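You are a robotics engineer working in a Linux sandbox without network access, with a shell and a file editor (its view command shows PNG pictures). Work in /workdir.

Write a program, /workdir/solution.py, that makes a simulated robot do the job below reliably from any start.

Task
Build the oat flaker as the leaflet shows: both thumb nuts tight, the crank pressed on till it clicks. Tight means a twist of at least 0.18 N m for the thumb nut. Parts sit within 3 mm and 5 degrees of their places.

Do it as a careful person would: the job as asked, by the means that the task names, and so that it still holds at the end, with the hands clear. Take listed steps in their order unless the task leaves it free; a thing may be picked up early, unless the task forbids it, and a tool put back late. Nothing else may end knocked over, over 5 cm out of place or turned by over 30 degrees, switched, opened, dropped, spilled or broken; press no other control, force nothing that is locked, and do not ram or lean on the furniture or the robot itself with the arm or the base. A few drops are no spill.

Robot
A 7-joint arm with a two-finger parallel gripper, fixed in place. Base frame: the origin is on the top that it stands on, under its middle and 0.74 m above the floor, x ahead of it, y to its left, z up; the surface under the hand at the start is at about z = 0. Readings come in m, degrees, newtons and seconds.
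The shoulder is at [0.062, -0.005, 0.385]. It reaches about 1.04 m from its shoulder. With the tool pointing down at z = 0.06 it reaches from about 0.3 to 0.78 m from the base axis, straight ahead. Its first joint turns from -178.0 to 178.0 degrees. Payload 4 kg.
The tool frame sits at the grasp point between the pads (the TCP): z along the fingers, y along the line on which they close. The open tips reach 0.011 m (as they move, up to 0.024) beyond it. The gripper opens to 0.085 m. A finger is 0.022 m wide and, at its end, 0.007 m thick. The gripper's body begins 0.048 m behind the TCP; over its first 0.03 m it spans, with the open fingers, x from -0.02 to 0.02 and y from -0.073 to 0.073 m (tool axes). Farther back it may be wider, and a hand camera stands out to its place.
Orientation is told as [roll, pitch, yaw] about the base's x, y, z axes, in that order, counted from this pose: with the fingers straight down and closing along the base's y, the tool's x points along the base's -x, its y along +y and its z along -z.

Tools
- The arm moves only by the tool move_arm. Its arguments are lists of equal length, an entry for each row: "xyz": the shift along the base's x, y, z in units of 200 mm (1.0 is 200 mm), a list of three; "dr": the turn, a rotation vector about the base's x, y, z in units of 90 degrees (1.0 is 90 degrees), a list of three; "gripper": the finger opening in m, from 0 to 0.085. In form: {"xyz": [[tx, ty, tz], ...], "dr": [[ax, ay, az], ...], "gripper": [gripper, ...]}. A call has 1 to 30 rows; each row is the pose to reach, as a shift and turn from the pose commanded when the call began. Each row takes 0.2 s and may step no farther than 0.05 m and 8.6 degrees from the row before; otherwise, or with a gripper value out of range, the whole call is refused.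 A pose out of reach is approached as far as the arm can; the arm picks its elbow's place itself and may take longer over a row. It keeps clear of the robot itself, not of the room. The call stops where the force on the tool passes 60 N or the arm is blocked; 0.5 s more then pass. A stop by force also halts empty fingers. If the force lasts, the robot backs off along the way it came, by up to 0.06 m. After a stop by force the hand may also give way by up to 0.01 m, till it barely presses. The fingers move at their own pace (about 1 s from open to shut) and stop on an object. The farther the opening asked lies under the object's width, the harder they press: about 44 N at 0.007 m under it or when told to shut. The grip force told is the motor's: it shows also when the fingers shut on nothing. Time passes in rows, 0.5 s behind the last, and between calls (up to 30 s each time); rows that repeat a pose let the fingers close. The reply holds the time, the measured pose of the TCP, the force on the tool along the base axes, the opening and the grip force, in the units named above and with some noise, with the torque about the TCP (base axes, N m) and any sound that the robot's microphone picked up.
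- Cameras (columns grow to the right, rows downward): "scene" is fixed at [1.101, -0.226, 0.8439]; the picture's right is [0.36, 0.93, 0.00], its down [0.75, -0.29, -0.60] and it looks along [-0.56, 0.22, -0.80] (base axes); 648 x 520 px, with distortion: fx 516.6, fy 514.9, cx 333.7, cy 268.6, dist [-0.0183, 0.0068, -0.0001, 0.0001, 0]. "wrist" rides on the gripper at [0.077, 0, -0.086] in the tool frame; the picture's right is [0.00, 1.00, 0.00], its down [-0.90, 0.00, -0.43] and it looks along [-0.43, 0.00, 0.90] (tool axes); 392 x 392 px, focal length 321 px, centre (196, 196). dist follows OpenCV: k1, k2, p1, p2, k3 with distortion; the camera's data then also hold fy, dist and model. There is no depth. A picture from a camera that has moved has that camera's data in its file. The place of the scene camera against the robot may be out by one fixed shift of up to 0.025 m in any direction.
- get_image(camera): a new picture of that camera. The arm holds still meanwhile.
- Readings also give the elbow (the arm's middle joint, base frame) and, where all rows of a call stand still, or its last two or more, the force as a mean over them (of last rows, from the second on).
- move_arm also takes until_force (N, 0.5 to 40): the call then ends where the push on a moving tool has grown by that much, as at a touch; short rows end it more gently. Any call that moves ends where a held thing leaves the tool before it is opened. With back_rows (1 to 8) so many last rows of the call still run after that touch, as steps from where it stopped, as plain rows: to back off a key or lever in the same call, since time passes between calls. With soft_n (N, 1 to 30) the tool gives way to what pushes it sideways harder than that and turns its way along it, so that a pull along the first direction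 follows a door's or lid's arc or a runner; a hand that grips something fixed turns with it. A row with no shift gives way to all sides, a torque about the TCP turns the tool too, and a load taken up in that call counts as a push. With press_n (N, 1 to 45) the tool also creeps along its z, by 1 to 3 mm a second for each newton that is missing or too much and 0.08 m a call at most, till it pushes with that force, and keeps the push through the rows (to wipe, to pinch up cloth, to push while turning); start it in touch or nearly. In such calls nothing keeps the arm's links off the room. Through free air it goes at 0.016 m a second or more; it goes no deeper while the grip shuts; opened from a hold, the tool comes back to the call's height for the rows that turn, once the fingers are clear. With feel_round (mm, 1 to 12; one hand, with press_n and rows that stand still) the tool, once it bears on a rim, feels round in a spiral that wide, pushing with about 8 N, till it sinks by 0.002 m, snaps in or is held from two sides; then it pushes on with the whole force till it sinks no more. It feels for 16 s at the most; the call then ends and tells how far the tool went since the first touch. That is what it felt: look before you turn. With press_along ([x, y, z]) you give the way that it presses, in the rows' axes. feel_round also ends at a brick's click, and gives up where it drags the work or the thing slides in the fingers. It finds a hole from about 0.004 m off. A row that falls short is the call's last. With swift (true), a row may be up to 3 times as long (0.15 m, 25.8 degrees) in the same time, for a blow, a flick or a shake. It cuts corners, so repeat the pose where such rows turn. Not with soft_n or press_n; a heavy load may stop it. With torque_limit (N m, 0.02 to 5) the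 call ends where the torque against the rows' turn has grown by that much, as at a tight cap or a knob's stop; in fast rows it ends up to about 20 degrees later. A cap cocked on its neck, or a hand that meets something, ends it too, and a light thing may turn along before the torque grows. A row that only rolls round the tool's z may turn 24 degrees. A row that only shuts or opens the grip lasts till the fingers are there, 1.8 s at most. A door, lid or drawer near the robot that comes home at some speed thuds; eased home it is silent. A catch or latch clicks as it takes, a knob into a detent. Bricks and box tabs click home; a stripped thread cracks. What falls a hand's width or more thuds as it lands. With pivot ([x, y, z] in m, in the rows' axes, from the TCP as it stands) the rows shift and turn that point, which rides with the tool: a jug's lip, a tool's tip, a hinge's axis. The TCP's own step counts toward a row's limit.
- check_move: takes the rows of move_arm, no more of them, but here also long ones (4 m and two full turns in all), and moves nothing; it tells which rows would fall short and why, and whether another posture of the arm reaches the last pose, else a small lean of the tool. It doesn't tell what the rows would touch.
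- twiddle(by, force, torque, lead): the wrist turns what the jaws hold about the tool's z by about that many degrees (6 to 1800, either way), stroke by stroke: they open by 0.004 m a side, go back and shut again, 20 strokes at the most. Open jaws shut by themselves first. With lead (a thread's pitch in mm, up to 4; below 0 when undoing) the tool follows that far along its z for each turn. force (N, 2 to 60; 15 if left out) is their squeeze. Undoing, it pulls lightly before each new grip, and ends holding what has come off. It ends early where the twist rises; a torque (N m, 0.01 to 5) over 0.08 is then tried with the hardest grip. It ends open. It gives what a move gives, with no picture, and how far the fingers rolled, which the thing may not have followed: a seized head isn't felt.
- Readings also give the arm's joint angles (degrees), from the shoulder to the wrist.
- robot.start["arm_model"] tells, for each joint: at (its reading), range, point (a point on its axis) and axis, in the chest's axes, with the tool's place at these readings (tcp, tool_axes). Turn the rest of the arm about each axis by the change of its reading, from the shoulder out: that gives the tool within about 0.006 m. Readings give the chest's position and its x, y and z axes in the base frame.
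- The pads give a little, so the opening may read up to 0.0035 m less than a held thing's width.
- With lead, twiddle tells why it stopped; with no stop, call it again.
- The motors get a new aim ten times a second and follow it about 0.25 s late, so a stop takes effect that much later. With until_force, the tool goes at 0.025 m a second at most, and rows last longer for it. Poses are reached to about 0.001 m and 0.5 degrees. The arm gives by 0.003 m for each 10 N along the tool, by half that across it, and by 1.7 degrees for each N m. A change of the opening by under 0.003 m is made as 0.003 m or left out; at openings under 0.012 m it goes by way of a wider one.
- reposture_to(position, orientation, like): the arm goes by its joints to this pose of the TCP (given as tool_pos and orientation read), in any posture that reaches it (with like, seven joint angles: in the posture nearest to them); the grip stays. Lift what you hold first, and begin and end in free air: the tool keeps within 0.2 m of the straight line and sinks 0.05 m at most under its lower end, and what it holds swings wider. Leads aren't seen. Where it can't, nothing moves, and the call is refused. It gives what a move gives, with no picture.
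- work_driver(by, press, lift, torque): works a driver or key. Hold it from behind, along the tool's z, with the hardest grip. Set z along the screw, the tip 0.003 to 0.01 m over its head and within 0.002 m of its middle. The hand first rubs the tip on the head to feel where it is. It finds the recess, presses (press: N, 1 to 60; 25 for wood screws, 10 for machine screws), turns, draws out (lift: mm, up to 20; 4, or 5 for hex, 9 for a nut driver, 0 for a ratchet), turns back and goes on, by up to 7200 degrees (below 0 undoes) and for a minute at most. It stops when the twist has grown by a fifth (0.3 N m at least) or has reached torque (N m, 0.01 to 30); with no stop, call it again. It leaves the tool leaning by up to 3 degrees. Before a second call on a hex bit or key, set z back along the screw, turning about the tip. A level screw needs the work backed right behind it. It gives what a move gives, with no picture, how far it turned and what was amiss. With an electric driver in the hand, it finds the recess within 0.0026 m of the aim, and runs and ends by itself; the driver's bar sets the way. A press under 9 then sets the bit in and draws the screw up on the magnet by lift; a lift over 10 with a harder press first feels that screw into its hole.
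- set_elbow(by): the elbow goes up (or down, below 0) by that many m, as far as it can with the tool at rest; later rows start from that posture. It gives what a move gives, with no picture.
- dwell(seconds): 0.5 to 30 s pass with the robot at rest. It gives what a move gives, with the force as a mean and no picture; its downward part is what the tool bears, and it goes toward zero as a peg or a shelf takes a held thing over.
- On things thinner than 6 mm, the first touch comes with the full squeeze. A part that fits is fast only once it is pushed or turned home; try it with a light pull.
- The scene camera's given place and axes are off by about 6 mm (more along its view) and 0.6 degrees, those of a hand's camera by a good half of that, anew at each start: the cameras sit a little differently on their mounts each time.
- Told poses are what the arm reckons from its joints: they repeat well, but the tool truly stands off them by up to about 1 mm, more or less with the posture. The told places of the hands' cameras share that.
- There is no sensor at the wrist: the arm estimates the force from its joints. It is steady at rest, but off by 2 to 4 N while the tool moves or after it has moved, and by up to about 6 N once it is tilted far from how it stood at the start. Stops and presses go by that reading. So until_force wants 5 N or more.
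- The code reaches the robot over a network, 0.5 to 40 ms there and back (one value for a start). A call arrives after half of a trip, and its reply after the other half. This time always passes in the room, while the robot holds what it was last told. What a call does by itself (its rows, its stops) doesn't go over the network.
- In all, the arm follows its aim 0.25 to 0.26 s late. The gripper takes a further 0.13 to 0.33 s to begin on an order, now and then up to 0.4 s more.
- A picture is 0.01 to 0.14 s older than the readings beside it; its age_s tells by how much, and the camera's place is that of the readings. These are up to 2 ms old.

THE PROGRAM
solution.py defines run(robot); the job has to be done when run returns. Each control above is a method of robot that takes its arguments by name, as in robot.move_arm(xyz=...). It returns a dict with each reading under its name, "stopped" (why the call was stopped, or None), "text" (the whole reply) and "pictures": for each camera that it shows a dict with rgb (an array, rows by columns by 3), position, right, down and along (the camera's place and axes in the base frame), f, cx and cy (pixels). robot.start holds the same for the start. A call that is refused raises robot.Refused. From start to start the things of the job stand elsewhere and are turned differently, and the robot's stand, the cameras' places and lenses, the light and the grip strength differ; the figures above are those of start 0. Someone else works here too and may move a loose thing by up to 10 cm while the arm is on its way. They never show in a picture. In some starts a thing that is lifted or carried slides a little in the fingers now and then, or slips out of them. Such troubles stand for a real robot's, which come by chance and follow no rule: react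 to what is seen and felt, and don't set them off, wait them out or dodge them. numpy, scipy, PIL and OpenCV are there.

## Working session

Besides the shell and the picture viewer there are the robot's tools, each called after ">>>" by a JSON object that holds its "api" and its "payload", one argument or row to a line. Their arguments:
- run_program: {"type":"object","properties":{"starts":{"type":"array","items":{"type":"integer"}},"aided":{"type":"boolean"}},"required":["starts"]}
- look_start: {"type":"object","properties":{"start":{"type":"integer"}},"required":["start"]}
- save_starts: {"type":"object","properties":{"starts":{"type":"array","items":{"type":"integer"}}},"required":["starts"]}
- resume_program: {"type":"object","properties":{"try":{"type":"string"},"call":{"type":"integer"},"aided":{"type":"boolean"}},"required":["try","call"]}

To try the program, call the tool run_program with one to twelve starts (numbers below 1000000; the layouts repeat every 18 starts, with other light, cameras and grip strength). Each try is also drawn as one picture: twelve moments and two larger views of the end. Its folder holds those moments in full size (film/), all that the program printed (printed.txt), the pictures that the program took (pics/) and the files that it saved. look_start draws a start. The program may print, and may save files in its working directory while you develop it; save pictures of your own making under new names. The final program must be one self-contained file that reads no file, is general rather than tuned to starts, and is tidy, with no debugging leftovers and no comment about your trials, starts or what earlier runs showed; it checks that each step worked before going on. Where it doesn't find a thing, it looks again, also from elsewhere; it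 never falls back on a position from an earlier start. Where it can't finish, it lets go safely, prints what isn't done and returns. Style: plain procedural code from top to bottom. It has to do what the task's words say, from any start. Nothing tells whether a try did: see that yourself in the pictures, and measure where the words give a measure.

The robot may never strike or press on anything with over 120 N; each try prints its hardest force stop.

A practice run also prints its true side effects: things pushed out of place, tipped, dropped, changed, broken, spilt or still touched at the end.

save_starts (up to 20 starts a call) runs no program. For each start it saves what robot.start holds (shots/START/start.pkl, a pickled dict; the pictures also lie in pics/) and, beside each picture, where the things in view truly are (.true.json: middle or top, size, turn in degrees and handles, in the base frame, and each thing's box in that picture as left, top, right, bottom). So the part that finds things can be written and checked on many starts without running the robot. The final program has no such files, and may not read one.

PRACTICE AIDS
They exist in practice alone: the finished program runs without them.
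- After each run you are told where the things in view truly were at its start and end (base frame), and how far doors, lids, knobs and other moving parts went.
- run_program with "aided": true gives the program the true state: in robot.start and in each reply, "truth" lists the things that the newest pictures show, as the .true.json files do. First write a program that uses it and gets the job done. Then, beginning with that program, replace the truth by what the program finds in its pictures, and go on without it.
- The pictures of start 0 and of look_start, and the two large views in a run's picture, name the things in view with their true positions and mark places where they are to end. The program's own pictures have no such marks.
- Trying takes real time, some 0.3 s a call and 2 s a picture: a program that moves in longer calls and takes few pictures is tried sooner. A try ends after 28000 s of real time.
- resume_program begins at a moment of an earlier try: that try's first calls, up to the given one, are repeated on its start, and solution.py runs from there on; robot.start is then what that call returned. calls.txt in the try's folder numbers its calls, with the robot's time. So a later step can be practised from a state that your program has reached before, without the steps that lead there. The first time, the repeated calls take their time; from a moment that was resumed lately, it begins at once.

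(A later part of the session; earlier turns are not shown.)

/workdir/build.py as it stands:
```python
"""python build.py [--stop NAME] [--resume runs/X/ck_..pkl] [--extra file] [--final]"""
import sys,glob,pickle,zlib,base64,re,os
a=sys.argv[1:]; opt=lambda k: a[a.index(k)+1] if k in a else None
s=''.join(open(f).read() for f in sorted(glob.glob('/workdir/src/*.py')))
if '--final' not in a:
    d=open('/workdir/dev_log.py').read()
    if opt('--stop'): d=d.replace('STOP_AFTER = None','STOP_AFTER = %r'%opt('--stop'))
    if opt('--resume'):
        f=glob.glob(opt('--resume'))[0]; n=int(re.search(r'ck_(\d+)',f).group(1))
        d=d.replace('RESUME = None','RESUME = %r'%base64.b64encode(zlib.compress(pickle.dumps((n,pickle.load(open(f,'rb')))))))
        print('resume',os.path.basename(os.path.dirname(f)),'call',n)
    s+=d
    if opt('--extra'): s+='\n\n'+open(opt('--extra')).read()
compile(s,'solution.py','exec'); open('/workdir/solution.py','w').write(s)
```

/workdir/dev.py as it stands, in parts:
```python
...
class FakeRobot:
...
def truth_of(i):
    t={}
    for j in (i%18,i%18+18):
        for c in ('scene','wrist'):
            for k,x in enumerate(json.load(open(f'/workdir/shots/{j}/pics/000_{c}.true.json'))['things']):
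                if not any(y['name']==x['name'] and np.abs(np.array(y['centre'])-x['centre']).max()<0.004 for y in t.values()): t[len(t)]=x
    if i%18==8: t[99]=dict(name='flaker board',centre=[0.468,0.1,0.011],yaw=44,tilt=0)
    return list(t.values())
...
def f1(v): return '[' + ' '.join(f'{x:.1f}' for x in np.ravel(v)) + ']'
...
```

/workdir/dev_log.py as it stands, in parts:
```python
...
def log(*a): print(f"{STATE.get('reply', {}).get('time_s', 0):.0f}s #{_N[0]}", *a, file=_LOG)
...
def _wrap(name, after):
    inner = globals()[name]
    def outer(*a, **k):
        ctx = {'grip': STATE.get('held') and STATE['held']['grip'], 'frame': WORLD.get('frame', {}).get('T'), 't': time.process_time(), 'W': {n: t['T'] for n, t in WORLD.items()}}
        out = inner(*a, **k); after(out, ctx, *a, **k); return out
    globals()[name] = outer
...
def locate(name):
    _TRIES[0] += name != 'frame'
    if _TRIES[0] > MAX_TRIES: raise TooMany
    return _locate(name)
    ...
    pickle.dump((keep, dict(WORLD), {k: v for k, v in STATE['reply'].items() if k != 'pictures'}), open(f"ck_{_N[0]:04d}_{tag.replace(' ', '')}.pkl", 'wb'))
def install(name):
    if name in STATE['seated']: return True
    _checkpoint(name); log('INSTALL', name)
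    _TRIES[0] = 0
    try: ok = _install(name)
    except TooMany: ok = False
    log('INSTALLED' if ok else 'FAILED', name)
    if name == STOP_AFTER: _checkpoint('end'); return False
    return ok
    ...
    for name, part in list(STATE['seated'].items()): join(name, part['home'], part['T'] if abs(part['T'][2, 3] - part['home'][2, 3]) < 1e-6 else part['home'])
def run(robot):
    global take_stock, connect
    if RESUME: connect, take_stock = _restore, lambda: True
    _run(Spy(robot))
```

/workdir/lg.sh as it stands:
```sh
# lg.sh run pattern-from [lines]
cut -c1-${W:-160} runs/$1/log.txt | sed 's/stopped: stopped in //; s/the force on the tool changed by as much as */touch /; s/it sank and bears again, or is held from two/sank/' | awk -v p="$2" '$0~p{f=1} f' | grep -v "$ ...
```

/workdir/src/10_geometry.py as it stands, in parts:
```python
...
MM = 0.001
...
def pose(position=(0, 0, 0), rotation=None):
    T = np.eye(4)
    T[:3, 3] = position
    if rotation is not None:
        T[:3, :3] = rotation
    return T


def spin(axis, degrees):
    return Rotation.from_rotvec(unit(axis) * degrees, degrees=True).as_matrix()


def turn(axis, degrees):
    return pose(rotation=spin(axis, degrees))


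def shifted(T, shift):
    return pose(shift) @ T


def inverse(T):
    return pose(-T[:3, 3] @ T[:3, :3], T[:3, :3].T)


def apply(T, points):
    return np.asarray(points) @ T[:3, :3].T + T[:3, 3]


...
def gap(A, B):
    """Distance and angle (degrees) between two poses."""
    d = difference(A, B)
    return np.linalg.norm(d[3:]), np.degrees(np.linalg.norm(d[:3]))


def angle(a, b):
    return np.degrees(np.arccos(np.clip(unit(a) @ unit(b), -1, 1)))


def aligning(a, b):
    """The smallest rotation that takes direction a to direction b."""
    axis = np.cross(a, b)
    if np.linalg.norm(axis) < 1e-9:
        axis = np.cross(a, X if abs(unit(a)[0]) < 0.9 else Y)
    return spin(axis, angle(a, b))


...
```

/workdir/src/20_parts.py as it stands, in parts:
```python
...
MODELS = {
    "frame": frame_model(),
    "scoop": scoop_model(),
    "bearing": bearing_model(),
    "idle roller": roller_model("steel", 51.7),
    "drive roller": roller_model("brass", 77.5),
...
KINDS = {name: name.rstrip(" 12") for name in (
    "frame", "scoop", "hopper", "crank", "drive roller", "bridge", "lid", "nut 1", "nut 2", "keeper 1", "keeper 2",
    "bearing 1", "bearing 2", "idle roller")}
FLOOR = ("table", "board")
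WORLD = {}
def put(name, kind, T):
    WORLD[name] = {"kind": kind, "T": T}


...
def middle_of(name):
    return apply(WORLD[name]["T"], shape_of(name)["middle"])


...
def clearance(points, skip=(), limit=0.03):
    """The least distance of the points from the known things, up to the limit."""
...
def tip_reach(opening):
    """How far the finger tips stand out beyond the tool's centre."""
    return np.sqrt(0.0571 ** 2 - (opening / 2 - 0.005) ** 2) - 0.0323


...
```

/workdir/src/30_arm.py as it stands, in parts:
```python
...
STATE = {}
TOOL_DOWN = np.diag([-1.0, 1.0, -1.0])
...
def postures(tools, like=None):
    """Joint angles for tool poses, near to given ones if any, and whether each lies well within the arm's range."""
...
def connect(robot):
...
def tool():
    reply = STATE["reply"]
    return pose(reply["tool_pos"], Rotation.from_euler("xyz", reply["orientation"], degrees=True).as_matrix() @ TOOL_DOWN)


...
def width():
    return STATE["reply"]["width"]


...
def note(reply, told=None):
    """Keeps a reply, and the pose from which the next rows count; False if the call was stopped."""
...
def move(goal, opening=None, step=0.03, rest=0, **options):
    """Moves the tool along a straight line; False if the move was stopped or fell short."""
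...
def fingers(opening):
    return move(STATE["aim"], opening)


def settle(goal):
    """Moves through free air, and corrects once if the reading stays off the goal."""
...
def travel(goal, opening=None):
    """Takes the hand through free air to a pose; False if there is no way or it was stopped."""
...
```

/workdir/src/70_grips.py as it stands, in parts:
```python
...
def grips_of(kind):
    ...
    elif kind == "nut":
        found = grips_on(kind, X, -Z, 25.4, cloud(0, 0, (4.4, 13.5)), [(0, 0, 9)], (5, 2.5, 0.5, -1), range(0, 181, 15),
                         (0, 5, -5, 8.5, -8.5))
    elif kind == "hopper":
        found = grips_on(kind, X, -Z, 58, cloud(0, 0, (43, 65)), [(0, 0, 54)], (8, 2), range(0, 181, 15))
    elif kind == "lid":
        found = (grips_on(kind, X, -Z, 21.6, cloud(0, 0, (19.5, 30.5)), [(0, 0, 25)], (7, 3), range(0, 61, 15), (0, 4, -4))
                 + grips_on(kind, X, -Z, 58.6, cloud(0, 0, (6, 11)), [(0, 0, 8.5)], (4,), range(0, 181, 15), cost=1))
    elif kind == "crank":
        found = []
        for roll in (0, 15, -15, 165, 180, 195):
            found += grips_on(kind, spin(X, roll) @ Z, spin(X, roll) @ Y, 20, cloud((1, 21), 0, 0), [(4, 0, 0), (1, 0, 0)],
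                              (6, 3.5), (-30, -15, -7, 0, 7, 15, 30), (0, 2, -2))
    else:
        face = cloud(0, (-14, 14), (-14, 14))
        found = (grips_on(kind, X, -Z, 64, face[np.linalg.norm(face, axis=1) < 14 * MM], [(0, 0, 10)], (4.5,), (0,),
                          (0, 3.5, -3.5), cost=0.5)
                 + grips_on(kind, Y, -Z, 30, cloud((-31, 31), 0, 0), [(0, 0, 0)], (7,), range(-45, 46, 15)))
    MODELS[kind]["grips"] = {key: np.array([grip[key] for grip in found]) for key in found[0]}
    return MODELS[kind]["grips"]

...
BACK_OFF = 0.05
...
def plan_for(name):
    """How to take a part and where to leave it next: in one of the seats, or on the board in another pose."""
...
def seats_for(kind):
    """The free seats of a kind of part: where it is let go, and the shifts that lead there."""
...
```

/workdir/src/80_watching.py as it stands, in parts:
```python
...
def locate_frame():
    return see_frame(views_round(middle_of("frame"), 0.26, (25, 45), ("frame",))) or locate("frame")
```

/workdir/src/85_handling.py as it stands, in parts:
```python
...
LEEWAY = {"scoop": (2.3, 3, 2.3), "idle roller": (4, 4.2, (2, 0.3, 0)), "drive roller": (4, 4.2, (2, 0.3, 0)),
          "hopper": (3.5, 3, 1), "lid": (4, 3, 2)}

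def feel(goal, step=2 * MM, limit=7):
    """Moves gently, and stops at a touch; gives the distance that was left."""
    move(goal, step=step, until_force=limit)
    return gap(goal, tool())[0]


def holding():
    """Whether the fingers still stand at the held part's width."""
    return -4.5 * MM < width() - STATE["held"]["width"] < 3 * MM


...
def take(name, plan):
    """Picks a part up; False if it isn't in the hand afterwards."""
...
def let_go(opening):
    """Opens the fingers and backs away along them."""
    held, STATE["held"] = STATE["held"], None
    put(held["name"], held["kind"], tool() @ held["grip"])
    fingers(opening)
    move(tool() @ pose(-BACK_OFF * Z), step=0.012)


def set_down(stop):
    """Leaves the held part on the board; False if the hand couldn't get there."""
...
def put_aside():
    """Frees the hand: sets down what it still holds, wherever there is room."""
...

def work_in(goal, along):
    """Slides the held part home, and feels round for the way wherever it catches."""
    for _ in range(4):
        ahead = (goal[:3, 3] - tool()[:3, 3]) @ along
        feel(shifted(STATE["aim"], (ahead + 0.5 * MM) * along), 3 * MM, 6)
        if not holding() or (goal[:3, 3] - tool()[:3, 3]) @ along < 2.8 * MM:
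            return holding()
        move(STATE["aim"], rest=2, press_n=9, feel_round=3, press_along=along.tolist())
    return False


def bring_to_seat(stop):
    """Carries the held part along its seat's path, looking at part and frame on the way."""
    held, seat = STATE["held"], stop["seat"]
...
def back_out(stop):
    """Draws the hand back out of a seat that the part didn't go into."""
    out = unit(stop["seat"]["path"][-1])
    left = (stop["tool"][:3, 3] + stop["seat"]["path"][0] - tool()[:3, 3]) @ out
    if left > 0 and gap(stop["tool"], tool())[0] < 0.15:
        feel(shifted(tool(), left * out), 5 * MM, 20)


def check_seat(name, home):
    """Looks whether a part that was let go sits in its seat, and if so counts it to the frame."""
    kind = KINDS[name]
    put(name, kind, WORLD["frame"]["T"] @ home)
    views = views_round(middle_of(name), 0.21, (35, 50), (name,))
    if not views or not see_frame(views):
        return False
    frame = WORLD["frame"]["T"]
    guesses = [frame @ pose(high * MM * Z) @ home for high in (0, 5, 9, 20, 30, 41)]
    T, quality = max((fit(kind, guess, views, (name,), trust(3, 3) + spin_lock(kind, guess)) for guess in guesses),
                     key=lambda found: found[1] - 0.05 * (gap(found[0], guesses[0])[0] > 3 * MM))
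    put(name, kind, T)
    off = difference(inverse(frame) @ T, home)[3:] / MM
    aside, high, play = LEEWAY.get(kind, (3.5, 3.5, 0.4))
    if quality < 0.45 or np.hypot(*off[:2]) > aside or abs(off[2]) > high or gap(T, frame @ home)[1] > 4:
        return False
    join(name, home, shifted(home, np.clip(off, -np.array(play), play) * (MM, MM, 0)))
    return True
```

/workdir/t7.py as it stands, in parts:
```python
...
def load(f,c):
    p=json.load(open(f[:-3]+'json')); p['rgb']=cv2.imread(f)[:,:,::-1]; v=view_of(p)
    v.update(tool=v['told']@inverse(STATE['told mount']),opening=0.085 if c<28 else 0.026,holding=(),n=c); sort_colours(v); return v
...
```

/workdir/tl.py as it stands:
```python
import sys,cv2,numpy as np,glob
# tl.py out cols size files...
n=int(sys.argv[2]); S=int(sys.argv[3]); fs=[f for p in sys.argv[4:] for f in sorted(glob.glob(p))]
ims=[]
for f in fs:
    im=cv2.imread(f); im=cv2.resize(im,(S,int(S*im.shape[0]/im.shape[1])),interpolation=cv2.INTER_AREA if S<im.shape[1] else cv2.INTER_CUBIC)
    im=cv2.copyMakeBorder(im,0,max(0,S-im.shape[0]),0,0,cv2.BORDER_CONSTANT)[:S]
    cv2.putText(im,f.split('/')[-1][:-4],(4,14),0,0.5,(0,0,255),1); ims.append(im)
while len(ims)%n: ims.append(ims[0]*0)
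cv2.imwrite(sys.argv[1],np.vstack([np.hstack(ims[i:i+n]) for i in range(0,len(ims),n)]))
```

```bash
cd /workdir && python - <<'E'
def sub(path, old, new):
    s=open(path).read(); assert s.count(old)==1, (path, old, s.count(old)); open(path,'w').write(s.replace(old,new))
sub('src/85_handling.py','''def work_in(goal, along):
    """Slides the held part home, and feels round for the way wherever it catches."""
    for _ in range(4):
        ahead = (goal[:3, 3] - tool()[:3, 3]) @ along
        feel(shifted(STATE["aim"], (ahead + 0.5 * MM) * along), 3 * MM, 6)
        if not holding() or (goal[:3, 3] - tool()[:3, 3]) @ along < 2.8 * MM:
            return holding()
        move(STATE["aim"], rest=2, press_n=9, feel_round=3, press_along=along.tolist())
    return False
''','''def work_in(goal, along):
    """Slides the held part home, and feels round for the way wherever it catches."""
    def ahead():
        return (goal[:3, 3] - tool()[:3, 3]) @ along

    STATE["clicked"] = False
    for near in {"nut": (1.5, 3.5, 3.5, 3.5), "crank": (6,) * 4}.get(STATE["held"]["kind"], (2.8,) * 5):
        feel(shifted(STATE["aim"], (max(ahead(), 0) + 0.5 * MM) * along), 3 * MM, 6)
        if not holding() or STATE["clicked"] or ahead() < near * MM:
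            return holding()
        move(STATE["aim"], rest=2, press_n=9, feel_round=3, press_along=along.tolist())
    return False
''')
sub('src/85_handling.py','''"hopper": (3.5, 3, 1), "lid": (4, 3, 2)}''','''"nut": (3, 3, 0), "hopper": (3.5, 3, 1), "lid": (4, 3, 2), "crank": (5, 3.5, (2, 0, 0))}''')
sub('src/85_handling.py','''    guesses = [frame @ pose(high * MM * Z) @ home for high in (0, 5, 9, 20, 30, 41)]
''','''    if kind == "crank":
        guesses = [frame @ home @ pose(out * MM * X) @ turn(X, a) for out in (0, 7) for a in (0, 15, -15, 35, -35, 60, -60, 90, -90)]
    else:
        guesses = [frame @ pose(high * MM * Z) @ home for high in (0, 5, 9, 20, 30, 41)]
''')
sub('src/85_handling.py','''    if quality < 0.45 or np.hypot(*off[:2]) > aside or abs(off[2]) > high or gap(T, frame @ home)[1] > 4:
        return False
''','''    askew = angle(T[:3, 0], frame[:3, 0]) if kind == "crank" else gap(T, frame @ home)[1]
    if quality < 0.45 or np.hypot(*off[:2]) > aside or abs(off[2]) > high or askew > (8 if kind in ("nut", "crank") else 4):
        return False
''')
open('src/87_fastening.py','w').write('''

# ---------------------------------------------------------------- the thumb nuts and the crank

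PITCH = 1.25  # mm
THREAD_START = 8.3 * MM  # above a nut's seat


def twist(by, torque):
    """Turns the nut between the fingers; gives how far they rolled and whether the twist rose to the torque."""
    reply = STATE["robot"].twiddle(by=by, force=15, torque=torque, lead=PITCH if by > 0 else -PITCH)
    note(reply)
    STATE["opening"] = max(width(), 0.038)
    if width() < 0.035:
        fingers(0.038)
    return reply.get("fingers rolled", 0), "rose to the torque" in str(reply.get("stopped"))


def round_nut(home, height, R):
    """The tool pose, turned much like R, whose pads cover a nut that stands so high above its seat."""
    frame = WORLD["frame"]["T"]
    return pose(apply(frame, home[:3, 3] + (height + 3 * MM + tip_reach(0.0254)) * Z), aligning(R[:, 2], -frame[:3, 2]) @ R)


def screw_down(home):
    """Runs the nut that is between the fingers down its stud and tightens it; False if it didn't get tight."""
    STATE["held"], turned = None, 0
    for by in (360, 720, 720, 720, 540, 360):
        rolled, rose = twist(by, 0.24)
        turned += rolled
        settle(round_nut(home, max(0, THREAD_START - turned / 360 * PITCH * MM), tool()[:3, :3]))
        if rose or rolled < by / 2:
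            break
    tight = (rose or rolled > 0) and any(twist(40, torque)[1] for torque in (0.34, 0.26, 0.21))
    move(tool() @ pose(-BACK_OFF * Z), step=0.012)
    return tight


def screw_again(name, home):
    """Goes back to a nut that is on its stud but not tight in its seat, eases it and screws it down anew."""
    height = np.clip(apply(inverse(WORLD["frame"]["T"]), WORLD[name]["T"][:3, 3])[2] - home[2, 3], 0, THREAD_START)
    tools = np.array([round_nut(home, height, spin(Z, yaw) @ TOOL_DOWN) for yaw in range(0, 360, 30)])
    q, ok = postures(tools)
    goal = tools[np.argmin(np.abs(q[:, 6]) + 10 * ~ok)]
    if not travel(goal @ pose(-BACK_OFF * Z), 0.042) or feel(goal, 4 * MM, 8) > 2 * MM:
        return False
    twist(-200, 0.6)
    return screw_down(home)


def press_on(opening):
    """Pushes the held crank along the shaft until it clicks, and lets go; False if no click came."""
    along = -WORLD["frame"]["T"][:3, 0]
    for push in (7, 11):
        feel(shifted(tool(), 0.012 * along), 1.5 * MM, push)
        if STATE["clicked"] or not holding():
            break
    move(shifted(tool(), -2 * MM * STATE["clicked"] * along))
    let_go(opening)
    return STATE["clicked"]


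def push_home(home):
    """Pushes with the finger tips on the hub of the crank that hangs on the shaft; False if it didn't go home."""
    frame = WORLD["frame"]["T"]
    WORLD.pop("crank", None)
    STATE["clicked"] = False
    for yaw, lean in itertools.product((180, 0), (0, 15, 30)):
        R = spin(Y, lean) @ spin(Z, yaw) @ TOOL_DOWN
        goal = frame @ pose(home[:3, 3] + (0.033, 0, -0.007) - tip_reach(0) * R[:, 2], R)
        ready = shifted(goal, 0.028 * frame[:3, 0])
        if postures([goal, ready])[1].all() and travel(shifted(ready, 0.04 * Z), 0):
            feel(ready, 4 * MM)
            left = feel(shifted(goal, -8 * MM * frame[:3, 0]), 2 * MM, 8)
            if not STATE["clicked"]:
                left = feel(shifted(goal, -8 * MM * frame[:3, 0]), MM, 8)
            move(ready, step=0.012)
            move(shifted(ready, 0.05 * Z))
            return STATE["clicked"] or left < 9 * MM
    return False


def threaded_on(name):
    """The seat of a nut that is on its stud, or of the crank when it is on the shaft; else None."""
    at = apply(inverse(WORLD["frame"]["T"]), WORLD[name]["T"][:3, 3])
    axis = {"nut": Z, "crank": X}.get(KINDS[name])
    for seat in seats_for(KINDS[name]) if axis is not None else ():
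        off = at - seat["home"][:3, 3]
        if np.linalg.norm(np.cross(off, axis)) < 4 * MM and -7 * MM < off @ axis < 13 * MM:
            return seat["home"]
    return None
''')
s=open('src/90_main.py').read()
a=s.index('def install(name):'); b=s.index('def run(robot):')
s=s[:a]+'''def transfer(name, plan):
    """Takes a part to a better place on the board, or into its seat; gives the seat if it was made fast there."""
    kind, stop = KINDS[name], plan["leave"]
    if not take(name, plan):
        STATE["failed"].append(plan["take"]["tool"])
        return None
    if stop["seat"] is None:
        if not set_down(stop):
            put_aside()
        return None
    home = stop["seat"]["home"]
    if kind != "crank":
        home = home @ inverse(stop["seat"]["T"]) @ stop["part"]
    if not bring_to_seat(stop):
        STATE["failed"].append(stop["tool"])
        back_out(stop)
        put_aside()
        locate_frame()
        return None
    fast = True
    if kind == "nut":
        fast = screw_down(home)
    elif kind == "crank":
        fast = press_on(stop["opening"]) or push_home(home)
    else:
        let_go(stop["opening"])
    put(name, kind, WORLD["frame"]["T"] @ home)
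    return home if fast else None


def install(name):
    """Gets one part from wherever it lies into its seat."""
    for _ in range(12):
        if not locate(name):
            return False
        home = threaded_on(name)
        if home is None:
            plan = plan_for(name)
            if plan is None:
                return False
            home = transfer(name, plan)
        elif not (push_home(home) if name == "crank" else screw_again(name, home)):
            continue
        if home is not None and check_seat(name, home):
            return True
    return False


'''+s[b:]
open('src/90_main.py','w').write(s)
E
cat >> dev_log.py <<'E'
for _n in ('screw_down', 'screw_again', 'press_on', 'push_home'): _wrap(_n, lambda ok, c, *a, _n=_n, **k: log('  ' + _n, ok))
E
ls runs/017_start2 runs/017_start15 | grep ck_; python build.py --resume 'runs/017_start2/ck_*_end.pkl'
```

```text
ck_0023_scoop.pkl
ck_0055_bearing1.pkl
ck_0089_bearing2.pkl
ck_0121_idleroller.pkl
ck_0157_driveroller.pkl
ck_0184_keeper1.pkl
ck_0334_keeper2.pkl
ck_0539_bridge.pkl
ck_0572_end.pkl
ck_0025_scoop.pkl
ck_0081_bearing1.pkl
ck_0109_bearing2.pkl
ck_0140_idleroller.pkl
ck_0168_driveroller.pkl
ck_0225_keeper1.pkl
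ck_0257_keeper2.pkl
ck_0285_bridge.pkl
ck_0316_end.pkl
resume 017_start2 call 316
```

>>> {"api": "resume_program", "payload": {
  "try": "017_start2",
  "call": 316,
  "aided": true
}}

```text
start 2: the program ran to its end; ended at 1430 s after 267 calls; force stops 0; side effects: none; picture: runs/023_start2/film.png
truly, at the start (base frame, m): flaker frame middle [0.597, -0.042, 0.075], turned -108.0 degrees; flake scoop middle [0.809, -0.39, 0.032], turned 99.0 degrees; bearing bar middle [0.473, -0.159, 0.025], turned -176.0 degrees; keeper bar middle [0.522, -0.244, 0.02], turned -27.0 degrees; bearing bar middle [0.399, -0.059, 0.025], turned 41.0 degrees; keeper bar middle [0.463, 0.085, 0.02], turned 147.0 degrees; drive roller middle [0.336, 0.103, 0.029], turned 45.0 degrees; idle roller middle [0.734, -0.295, 0.029], turned 45.0 degrees; bridge plate middle [0.615, -0.287, 0.026], turned 135.0 degrees; hopper middle [0.378, -0.122, 0.047], turned 59.0 degrees; hopper lid middle [0.254, 0.02, 0.03], turned -152.0 degrees; thumb nut middle [0.695, -0.424, 0.021], turned 99.0 degrees; thumb nut middle [0.378, 0.143, 0.021], turned -160.0 degrees; crank handle middle [0.225, 0.111, 0.024], turned -135.0 degrees; flaker board middle [0.523, -0.117, 0.011], turned 135.0 degrees
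truly, at the end (base frame, m): flaker frame middle [0.606, -0.018, 0.073], turned -117.0 degrees; flake scoop middle [0.59, -0.015, 0.047], turned -118.0 degrees; bearing bar middle [0.628, 0.022, 0.086], turned -117.0 degrees; keeper bar middle [0.63, 0.023, 0.102], turned 63.0 degrees; bearing bar middle [0.59, -0.052, 0.099], turned 63.0 degrees; keeper bar middle [0.592, -0.051, 0.115], turned 62.0 degrees; drive roller middle [0.591, -0.018, 0.1], turned -176.0 degrees; idle roller middle [0.624, -0.022, 0.097], turned -79.0 degrees; bridge plate middle [0.612, -0.012, 0.119], turned -117.0 degrees; hopper middle [0.616, -0.008, 0.148], turned 71.0 degrees; hopper lid middle [0.621, -0.003, 0.188], turned 155.0 degrees; thumb nut middle [0.632, 0.025, 0.123], turned 61.0 degrees; thumb nut middle [0.594, -0.049, 0.136], turned 141.0 degrees; crank handle middle [0.555, -0.095, 0.037], turned -40.0 degrees; flaker board middle [0.523, -0.117, 0.011], turned 135.0 degrees; flaker leaflet middle [0.317, -0.284, 0.133], turned 135.0 degrees
Not fitted: crank
```

```bash
cd /workdir; W=190 V="get_image\|let_go\|recognise" bash lg.sh 023_start2 'INSTALL nut 1' 150 | sed "s/'force': 15, //; s/the twist at the wrist rose to the torque asked for/ROSE/" | grep -v "feel left [01]\."
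```

```text
548s #316 INSTALL nut 1
569s #320   locate nut 1 True turn[1.8 -1.7 -80.2] shift[0.3 -0.6 0.2] ERR[-1.0 -0.3 -0.1]
569s #320   plan nut 1 cost 3.6 x1 w25 G[0.0 0.0 28.3] dir[0.0 0.0 -10.0] tilts 0,3 open 39 0s
583s #329    grip q=0.79 turn[0.0 -0.0 -0.0] shift[0.4 0.0 -0.0] ERR[-0.4 -1.1 0.2]
583s #329   take nut 1 True w 0.026 F 28.6
588s #332    grip q=0.79 turn[-0.0 -0.0 -0.0] shift[0.1 -0.0 -0.0] ERR[-0.3 -0.8 -0.3]
588s #332    frame True turn[-0.0 0.0 -0.1] shift[-0.7 0.9 0.0] ERR[-0.2 -1.3 1.1]
591s #336    grip q=0.76 turn[-0.0 -1.0 0.0] shift[1.5 0.0 -2.1] ERR[1.1 -1.2 -2.0]
591s #336    frame True turn[-0.0 0.0 -0.1] shift[-0.0 0.0 0.0] ERR[-0.2 -1.4 1.0]
593s #339    move_arm row 3: touch F [0.4, -0.1, 0.6] w 0.0256 {}
594s #339    feel left 6.9 F [0.4 -0.1 0.6]
594s #340    move_arm row 3: sank F [1.1, -0.5, -0.3] w 0.0253 {'the tool went since the first touch': [-0.0003, -0.0006, -0.0049]
594s #340      moved (tool axes) [-0.2 0.5 5.1]
603s #341    feel left 2.4 F [0.1 -0.1 3.2]
603s #341   bring_to_seat True
603s #342    twiddle {'by': 360, 'torque': 0.24, 'lead': 1.25} None {'fingers rolled': 360.0, 'strokes': 3} w 0.0384 tq [0.27, 0.02, 0.16]
627s #345    twiddle {'by': 720, 'torque': 0.24, 'lead': 1.25} None {'fingers rolled': 720.0, 'strokes': 5} w 0.0384 tq [0.47, 0.03, -0.07]
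688s #348    twiddle {'by': 720, 'torque': 0.24, 'lead': 1.25} None {'fingers rolled': 720.0, 'strokes': 5} w 0.0384 tq [0.19, -0.05, 0.28]
748s #350    twiddle {'by': 720, 'torque': 0.24, 'lead': 1.25} ROSE {'fingers rolled': 342.0, 'strokes': 4} w 0.0384 tq [0.1, 0.06
790s #352    twiddle {'by': 40, 'torque': 0.34, 'lead': 1.25} None {'fingers rolled': 40.0, 'strokes': 1} w 0.0388 tq [0.0, 0.16, 0.14]
796s #353    twiddle {'by': 40, 'torque': 0.26, 'lead': 1.25} None {'fingers rolled': 40.0, 'strokes': 2} w 0.0395 tq [0.19, 0.1, 0.04]
818s #354    twiddle {'by': 40, 'torque': 0.21, 'lead': 1.25} ROSE {'fingers rolled': 0.0, 'strokes': 2} w 0.0384 tq [0.07, 0.17, 
831s #355   screw_down True
838s #359    frame True turn[-0.0 0.0 -0.7] shift[0.3 -1.0 -0.0] ERR[0.0 1.2 1.1]
838s #359   check_seat nut 1 True turn[0.0 0.0 0.0] shift[0.0 0.0 0.0] seen turn[0.1 0.1 -0.0] shift[0.1 0.4 0.2] ERR[-0.6 -0.5 -1.2]
838s #359 INSTALLED nut 1
838s #359 INSTALL nut 2
845s #363   locate nut 2 True turn[0.0 -3.4 98.0] shift[-0.1 0.7 -0.6] ERR[-0.0 0.2 -0.1]
845s #363   plan nut 2 cost 7.6 x2 w25 G[0.0 -5.0 27.6] dir[0.0 2.6 -9.7] tilts 15,15 open 39 1s
858s #372    grip q=0.80 turn[0.0 0.0 0.0] shift[0.5 0.0 -0.0] ERR[-1.3 -0.5 0.0]
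858s #372   take nut 2 True w 0.0253 F 28.7
870s #375    grip q=0.72 turn[-0.0 0.0 -0.0] shift[-0.5 -0.0 -0.0] ERR[-1.7 -0.3 0.3]
876s #379   set_down True
882s #383   locate nut 2 True turn[-0.3 0.1 -38.3] shift[0.5 0.3 -0.1] ERR[0.5 0.3 -0.1]
882s #383   plan nut 2 cost 3.6 x1 w25 G[0.0 0.0 28.3] dir[0.0 0.0 -10.0] tilts 0,3 open 39 0s
893s #391    grip q=0.78 turn[0.0 -0.0 -0.0] shift[0.2 0.0 -0.0] ERR[-0.6 -0.4 0.4]
893s #391   take nut 2 True w 0.026 F 28.2
897s #394    grip q=0.82 turn[0.0 -0.0 0.0] shift[0.0 0.0 -0.0] ERR[-1.2 -0.3 0.2]
897s #394    frame True turn[0.0 -0.0 0.1] shift[-1.3 0.7 0.1] ERR[-0.2 -1.3 1.0]
901s #398    grip q=0.75 turn[-0.0 -0.0 0.0] shift[-0.1 0.0 -0.0] ERR[-0.4 -0.2 0.1]
901s #398    frame True turn[0.0 -0.0 0.1] shift[0.2 0.2 -0.0] ERR[-0.0 -1.0 1.0]
904s #401   bring_to_seat True
904s #402    twiddle {'by': 360, 'torque': 0.24, 'lead': 1.25} None {'fingers rolled': 360.0, 'strokes': 3} w 0.0388 tq [0.25, 0.16, 0.16]
928s #404    twiddle {'by': 720, 'torque': 0.24, 'lead': 1.25} None {'fingers rolled': 720.0, 'strokes': 5} w 0.0388 tq [0.01, -0.12, 0.25]
990s #407    twiddle {'by': 720, 'torque': 0.24, 'lead': 1.25} None {'fingers rolled': 720.0, 'strokes': 5} w 0.0384 tq [0.11, -0.01, 0.14]
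1052s #410    twiddle {'by': 720, 'torque': 0.24, 'lead': 1.25} ROSE {'fingers rolled': 332.0, 'strokes': 4} w 0.0384 tq [0.15, 0.
1094s #413    twiddle {'by': 40, 'torque': 0.34, 'lead': 1.25} None {'fingers rolled': 40.0, 'strokes': 2} w 0.038 tq [0.21, 0.33, 0.11]
1108s #414    twiddle {'by': 40, 'torque': 0.26, 'lead': 1.25} ROSE {'fingers rolled': 17.0, 'strokes': 2} w 0.0391 tq [0.01, 0.18
1129s #415   screw_down True
1136s #419    frame True turn[-0.0 0.0 -0.4] shift[0.6 -0.3 -0.0] ERR[0.8 0.2 1.0]
1136s #419   check_seat nut 2 True turn[0.0 0.0 0.0] shift[0.0 0.0 0.0] seen turn[-0.1 0.1 -0.0] shift[-0.6 0.1 -0.5] ERR[-1.3 -0.6 -0.9]
1136s #419 INSTALLED nut 2
1136s #419 INSTALL hopper
1143s #424   locate hopper True turn[-0.4 0.5 29.2] shift[-0.4 -0.7 -0.4] ERR[-1.2 -0.3 0.2]
1143s #424   plan hopper cost 3.8 x1 w58 G[0.0 0.0 65.5] dir[0.0 0.0 -10.0] tilts 0,3 open 72 0s
1160s #433    grip q=0.88 turn[0.1 0.1 0.0] shift[1.2 -0.0 -0.0] ERR[0.2 -0.9 0.1]
1160s #433   take hopper True w 0.0583 F 28.1
1165s #436    grip q=0.89 turn[0.0 0.1 0.0] shift[0.1 -0.0 -0.0] ERR[0.5 -0.5 -0.4]
1165s #436    frame True turn[-0.0 0.0 -0.1] shift[-1.5 0.7 0.1] ERR[0.7 -0.9 1.0]
1168s #440    grip q=0.89 turn[0.0 0.0 0.0] shift[0.1 -0.0 -0.0] ERR[-0.3 -0.4 -0.3]
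1168s #440    frame True turn[0.0 -0.0 0.1] shift[0.1 -0.3 -0.0] ERR[0.4 -0.9 1.0]
1172s #443   bring_to_seat True
1178s #449    frame True turn[0.0 -0.0 0.0] shift[0.1 0.3 -0.0] ERR[0.8 -0.5 1.0]
1178s #449   check_seat hopper True turn[0.0 0.0 0.0] shift[0.5 -0.7 0.0] seen turn[0.0 -0.4 0.0] shift[0.5 -0.7 0.5] ERR[0.1 0.1 0.1]
1178s #449 INSTALLED hopper
1178s #449 INSTALL lid
1188s #454   locate lid True turn[-0.8 -1.9 7.9] shift[1.8 -0.8 0.7] ERR[-0.5 -0.9 -0.3]
1188s #454   plan lid cost 4.2 x1 w22 G[0.0 -4.5 41.9] dir[0.0 2.6 -9.7] tilts 15,16 open 36 0s
1204s #463    grip q=0.69 turn[-0.0 0.0 0.0] shift[0.3 0.0 -0.0] ERR[-1.1 -1.4 -0.0]
1204s #463   take lid True w 0.022 F 29.1
1210s #466    grip q=0.69 turn[0.0 0.0 -0.0] shift[0.1 -0.0 -0.0] ERR[-0.3 -0.3 0.5]
1210s #466    frame True turn[0.0 -0.0 0.1] shift[0.3 0.4 -0.0] ERR[0.9 -0.7 0.8]
1214s #470    grip q=0.71 turn[0.0 0.0 -0.0] shift[0.1 0.0 -0.0] ERR[-0.2 -0.8 0.5]
1214s #470    frame True turn[0.0 -0.0 0.0] shift[-0.4 0.1 0.0] ERR[0.9 -1.1 0.8]
1218s #473   bring_to_seat True
1224s #479    frame True turn[-0.0 0.0 -0.1] shift[0.5 -0.4 -0.0] ERR[0.8 -0.5 0.7]
1224s #479   check_seat lid True turn[0.0 0.0 0.0] shift[-0.9 -0.5 0.0] seen turn[-0.6 0.0 0.0] shift[-0.9 -0.5 -1.6] ERR[-1.0 0.5 1.4]
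1224s #479 INSTALLED lid
1224s #479 INSTALL crank
1233s #483   locate crank True turn[-2.9 1.4 0.3] shift[2.9 -1.2 -0.8] ERR[0.4 -0.7 0.1]
1233s #483   plan crank cost 15.8 x2 w20 G[4.0 20.4 5.5] dir[0.0 -9.7 -2.6] tilts 15,15 open 34 13s
1265s #491    grip q=0.68 turn[0.0 -3.7 -0.0] shift[1.1 -0.0 -2.9] ERR[1.6 -1.4 -1.1]
1265s #491   take crank True w 0.0199 F 29.3
1269s #493    grip q=0.72 turn[0.0 0.0 0.0] shift[0.0 -0.0 0.0] ERR[0.1 -1.0 -0.8]
1270s #495    move_arm row 9: touch F [0.6, -1.3, -0.5] w 0.0199 {}
1272s #495    feel left 3.1 F [0.6 -1.3 -0.5]
1275s #497   set_down True
1280s #501   locate crank True turn[-0.1 -0.0 -1.1] shift[-2.7 0.5 -2.6] ERR[-1.5 0.8 0.1]
1280s #501   plan crank cost 10.8 x1 w20 G[7.5 20.9 -0.0] dir[-2.6 -9.7 0.0] tilts 15,20 open 34 8s
1299s #508    grip q=0.69 turn[0.0 -1.6 0.0] shift[0.6 0.0 -2.9] ERR[0.6 -1.1 -2.5]
1299s #508   take crank True w 0.0199 F 28.8
1310s #512    grip q=0.63 turn[0.0 -3.5 -0.0] shift[-0.3 -0.1 1.8] ERR[0.4 0.9 -0.1]
1310s #512    frame True turn[-0.0 0.0 -0.2] shift[-2.3 -0.7 0.1] ERR[-2.4 0.0 1.6]
1314s #516    grip q=0.65 turn[0.0 0.0 -0.0] shift[0.0 -0.1 -0.0] ERR[0.3 0.7 -0.3]
1314s #516    frame True turn[-0.0 0.0 -0.1] shift[0.8 -0.2 -0.0] ERR[-1.7 0.2 1.4]
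1316s #519    move_arm row 6: touch F [0.1, -1.9, 0.2] w 0.0199 {}
1318s #519    feel left 15.2 F [0.1 -1.9 0.2]
1318s #520    move_arm row 3: sank F [0.3, -1.0, -1.1] w 0.0199 {'the tool went since the first touch': [0.0043, 0.0227, -0.0004]}
1318s #520      moved (tool axes) [-22.3 3.2 4.3]
1324s #521   bring_to_seat True
1324s #522    move_arm row 5: touch F [0.3, -0.8, -0.5] w 0.0199 {}
1326s #522    feel left 11.9 F [0.3 -0.8 -0.5]
1328s #523    feel left 4.1 F [-3.6 -5.0 -0.6]
1332s #526   press_on False
1344s #533   push_home True
1348s #537    frame False turn[0.0 0.0 0.0] shift[0.0 0.0 0.0] ERR[-6.6 -15.2 -14.4]
1348s #537   check_seat crank False turn[0.0 0.0 0.0] shift[0.0 0.0 -0.0]  ERR[-1.4 -22.5 41.6]
1424s #582   locate crank True turn[-43.1 -80.5 -14.4] shift[-12.4 35.9 -78.2] ERR[-2.5 3.0 -12.9]
1424s #582   plan crank None 3s
1424s #582 FAILED crank
```

```bash
cd /workdir && ls runs/023_start2/*.jpg | tail -12; ls runs/023_start2/film; python tl.py tmp/a.png 3 480 'runs/023_start2/d050*.jpg' 'runs/023_start2/d051*frame.jpg' 'runs/023_start2/d053*.jpg' 'runs/023_start2/film/1[01]*.png'; grep -n "#51[6-9]\|#52\|#53" runs/023_start2/log.txt | cut -c1-200
```

```text
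runs/023_start2/d0470_8_frame.jpg
runs/023_start2/d0479_0_seat.jpg
runs/023_start2/d0479_9_seat.jpg
runs/023_start2/d0491_1_grip.jpg
runs/023_start2/d0493_2_grip.jpg
runs/023_start2/d0508_3_grip.jpg
runs/023_start2/d0512_4_grip.jpg
runs/023_start2/d0512_5_frame.jpg
runs/023_start2/d0516_6_grip.jpg
runs/023_start2/d0516_7_frame.jpg
runs/023_start2/d0537_8_seat.jpg
runs/023_start2/d0537_9_seat.jpg
00_0s.png
01_71s.png
02_117s.png
03_149s.png
04_212s.png
05_295s.png
06_421s.png
07_582s.png
08_875s.png
09_1051s.png
10_1231s.png
11_1430s.png
121:1314s #516    grip q=0.65 turn[0.0 0.0 -0.0] shift[0.0 -0.1 -0.0] ERR[0.3 0.7 -0.3]
122:1314s #516    frame True turn[-0.0 0.0 -0.1] shift[0.8 -0.2 -0.0] ERR[-1.7 0.2 1.4]
123:1316s #519    move_arm stopped: stopped in row 6: the force on the tool changed by as much as  F [0.1, -1.9, 0.2] w 0.0199 {}
124:1318s #519    feel left 15.2 F [0.1 -1.9 0.2]
125:1318s #520    move_arm stopped: stopped in row 3: it sank and bears again, or is held from two F [0.3, -1.0, -1.1] w 0.0199 {'the tool went since the first touch': [0.0043, 0.0227, -0.0004]}
126:1318s #520      moved (tool axes) [-22.3 3.2 4.3]
127:1324s #521    feel left 0.7 F [0.4 -0.7 -1.0]
128:1324s #521   bring_to_seat True
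129:1324s #522    move_arm stopped: stopped in row 5: the force on the tool changed by as much as  F [0.3, -0.8, -0.5] w 0.0199 {}
130:1326s #522    feel left 11.9 F [0.3 -0.8 -0.5]
131:1328s #523    feel left 4.1 F [-3.6 -5.0 -0.6]
132:1332s #526   let_go None
133:1332s #526   press_on False
134:1337s #529    feel left 1.0 F [1.6 -0.1 -0.9]
135:1341s #530    feel left 0.6 F [1.4 0.0 -0.9]
136:1342s #531    feel left 0.6 F [1.4 -0.1 -0.9]
137:1344s #533   push_home True
138:1348s #537    frame False turn[0.0 0.0 0.0] shift[0.0 0.0 0.0] ERR[-6.6 -15.2 -14.4]
139:1348s #537   check_seat crank False turn[0.0 0.0 0.0] shift[0.0 0.0 -0.0]  ERR[-1.4 -22.5 41.6]
```

View /workdir/tmp/a.png

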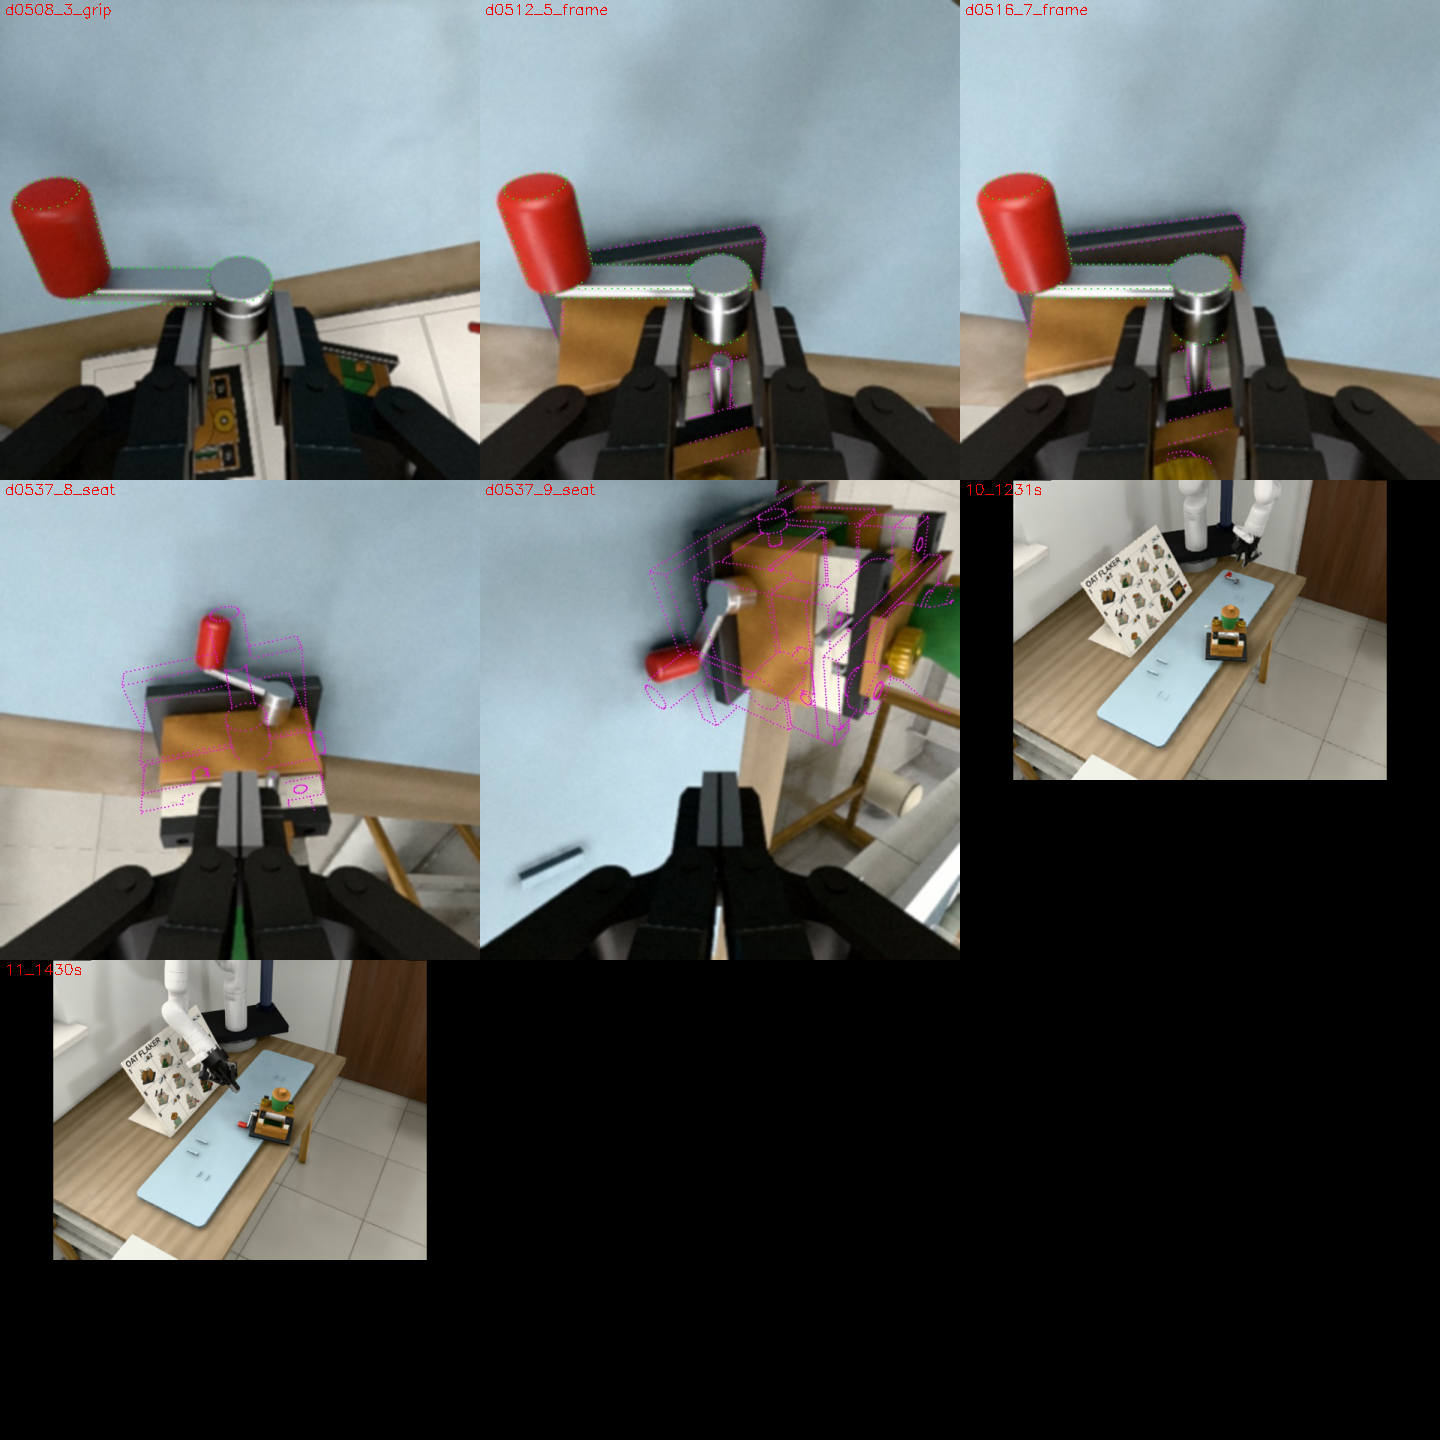

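```bash
cd /workdir
cat > t15.py <<'E'
exec(open('dev.py').read())
for i in range(18):
    connect(FakeRobot(pickle.load(open(f'shots/{i}/start.pkl','rb')))); m,W=pickle.load(open(f'tmp/w{i}.pkl','rb')); WORLD.update(W)
    B=WORLD['board']['T']; F=WORLD['frame']['T']; L=inverse(B)@F
    side=np.sign(L[1,3]); out=B[:3,1]*side; edge=0.12-abs(L[1,3])
    leaf=np.sign((inverse(B)@WORLD['leaflet']['T'])[1,3])
    toward=-F[:3,0]@out
    skin=apply(F,MODELS['frame']['skin']); free=0
    while free<0.06 and clearance(skin-out*(free+0.004),FLOOR+('frame',))>2*MM: free+=0.004
    print(i,f"edge {edge*1e3:.0f} {'leaflet side' if side==leaf else 'TABLE side  '} tilt {angle(F[:3,2],Z):.1f} push.toward {toward:+.2f} lever {edge*1e3/max(toward,0.01):.0f} free inward {free*1e3:.0f}")
E
python t15.py
```

```text
0 edge 95 TABLE side   tilt 0.1 push.toward +0.00 lever 9510 free inward 60
1 edge 95 TABLE side   tilt 0.1 push.toward +0.00 lever 9507 free inward 12
2 edge 17 TABLE side   tilt 2.9 push.toward +0.89 lever 19 free inward 48
3 edge 73 TABLE side   tilt 0.1 push.toward +0.97 lever 75 free inward 36
4 edge 18 TABLE side   tilt 2.0 push.toward +0.97 lever 19 free inward 60
5 edge 109 leaflet side tilt 0.1 push.toward +0.92 lever 119 free inward 60
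6 edge 16 TABLE side   tilt 1.6 push.toward -1.00 lever 1631 free inward 60
7 edge 39 TABLE side   tilt 0.2 push.toward -0.87 lever 3928 free inward 60
8 edge 119 TABLE side   tilt 0.2 push.toward +0.60 lever 200 free inward 60
9 edge 40 TABLE side   tilt 0.1 push.toward -0.27 lever 3977 free inward 56
10 edge 95 TABLE side   tilt 0.2 push.toward +0.00 lever 9509 free inward 20
11 edge 39 TABLE side   tilt 0.1 push.toward +0.26 lever 150 free inward 60
12 edge 68 TABLE side   tilt 0.2 push.toward +0.87 lever 78 free inward 60
13 edge 66 TABLE side   tilt 0.1 push.toward +0.19 lever 354 free inward 60
14 edge 95 TABLE side   tilt 0.1 push.toward -0.00 lever 9500 free inward 44
15 edge 95 TABLE side   tilt 0.2 push.toward +0.00 lever 9513 free inward 28
16 edge 25 TABLE side   tilt 1.7 push.toward -0.98 lever 2485 free inward 60
17 edge 64 TABLE side   tilt 0.2 push.toward -0.20 lever 6391 free inward 60
```

```bash
cd /workdir
cat > t16.py <<'E'
exec(open('dev.py').read())
for i in (5,13):
    connect(FakeRobot(pickle.load(open(f'shots/{i}/start.pkl','rb')))); m,W=pickle.load(open(f'tmp/w{i}.pkl','rb')); WORLD.update(W)
    B=WORLD['board']['T']
    for n in ('keeper 1','keeper 2'):
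        T=WORLD[n]['T']; c=apply(inverse(B)@T,MODELS['keeper']['corners'])
        print(i,n,'r',round(np.linalg.norm(middle_of(n)),2),'up',f1(T[2,:3]*10),'u',f1(1e3*np.array([c[:,0].min(),c[:,0].max()])),'v',f1(1e3*np.sort(np.abs(c[:,1]))),'z',f1(1e3*np.array([c[:,2].min(),c[:,2].max()])), 'room',round(1e3*clearance(apply(T,MODELS['keeper']['skin']),FLOOR+(n,),0.1)))
    print([ (t['centre'],t['yaw'],t['tilt'],t['foot_top_z']) for t in truth_of(i) if t['name'] in ('keeper bar','flaker board')])
E
python t16.py; python tl.py tmp/a.png 2 760 shots/5/pics/000_scene.png shots/13/pics/000_scene.png
```

```text
5 keeper 1 r 0.55 up [-1.3 2.1 9.7] u [-200.4 -133.6] v [85.0 88.0 93.6 96.7 162.0 165.1 170.7 173.7] z [0.0 34.4] room 69
5 keeper 2 r 0.85 up [-10.0 -0.0 -0.1] u [442.3 455.1] v [45.2 45.2 45.3 45.3 50.7 50.7 50.8 50.8] z [-0.2 15.9] room 44
[([0.529, 0.134, 0.018], -123.0, 16, [0.0, 0.035]), ([0.397, 0.749, 0.008], 4.0, 90, [0.0, 0.016]), ([0.4, 0.3, 0.011], 90.0, 0, [0.0, 0.022])]
13 keeper 1 r 0.29 up [-0.2 -0.1 10.0] u [228.7 302.4] v [54.8 54.9 65.0 65.1 128.8 128.9 139.0 139.1] z [14.1 27.3] room 64
13 keeper 2 r 0.7 up [0.1 0.0 10.0] u [-318.1 -221.9] v [120.7 120.8 121.7 121.8 136.7 136.8 137.7 137.8] z [-0.4 12.2] room 35
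[([0.629, -0.317, 0.006], -134.0, 0, [0.0, 0.012]), ([0.274, 0.083, 0.02], -85.0, 0, [0.014, 0.026]), ([0.53, -0.035, 0.011], 135.0, 0, [0.0, 0.022])]
```

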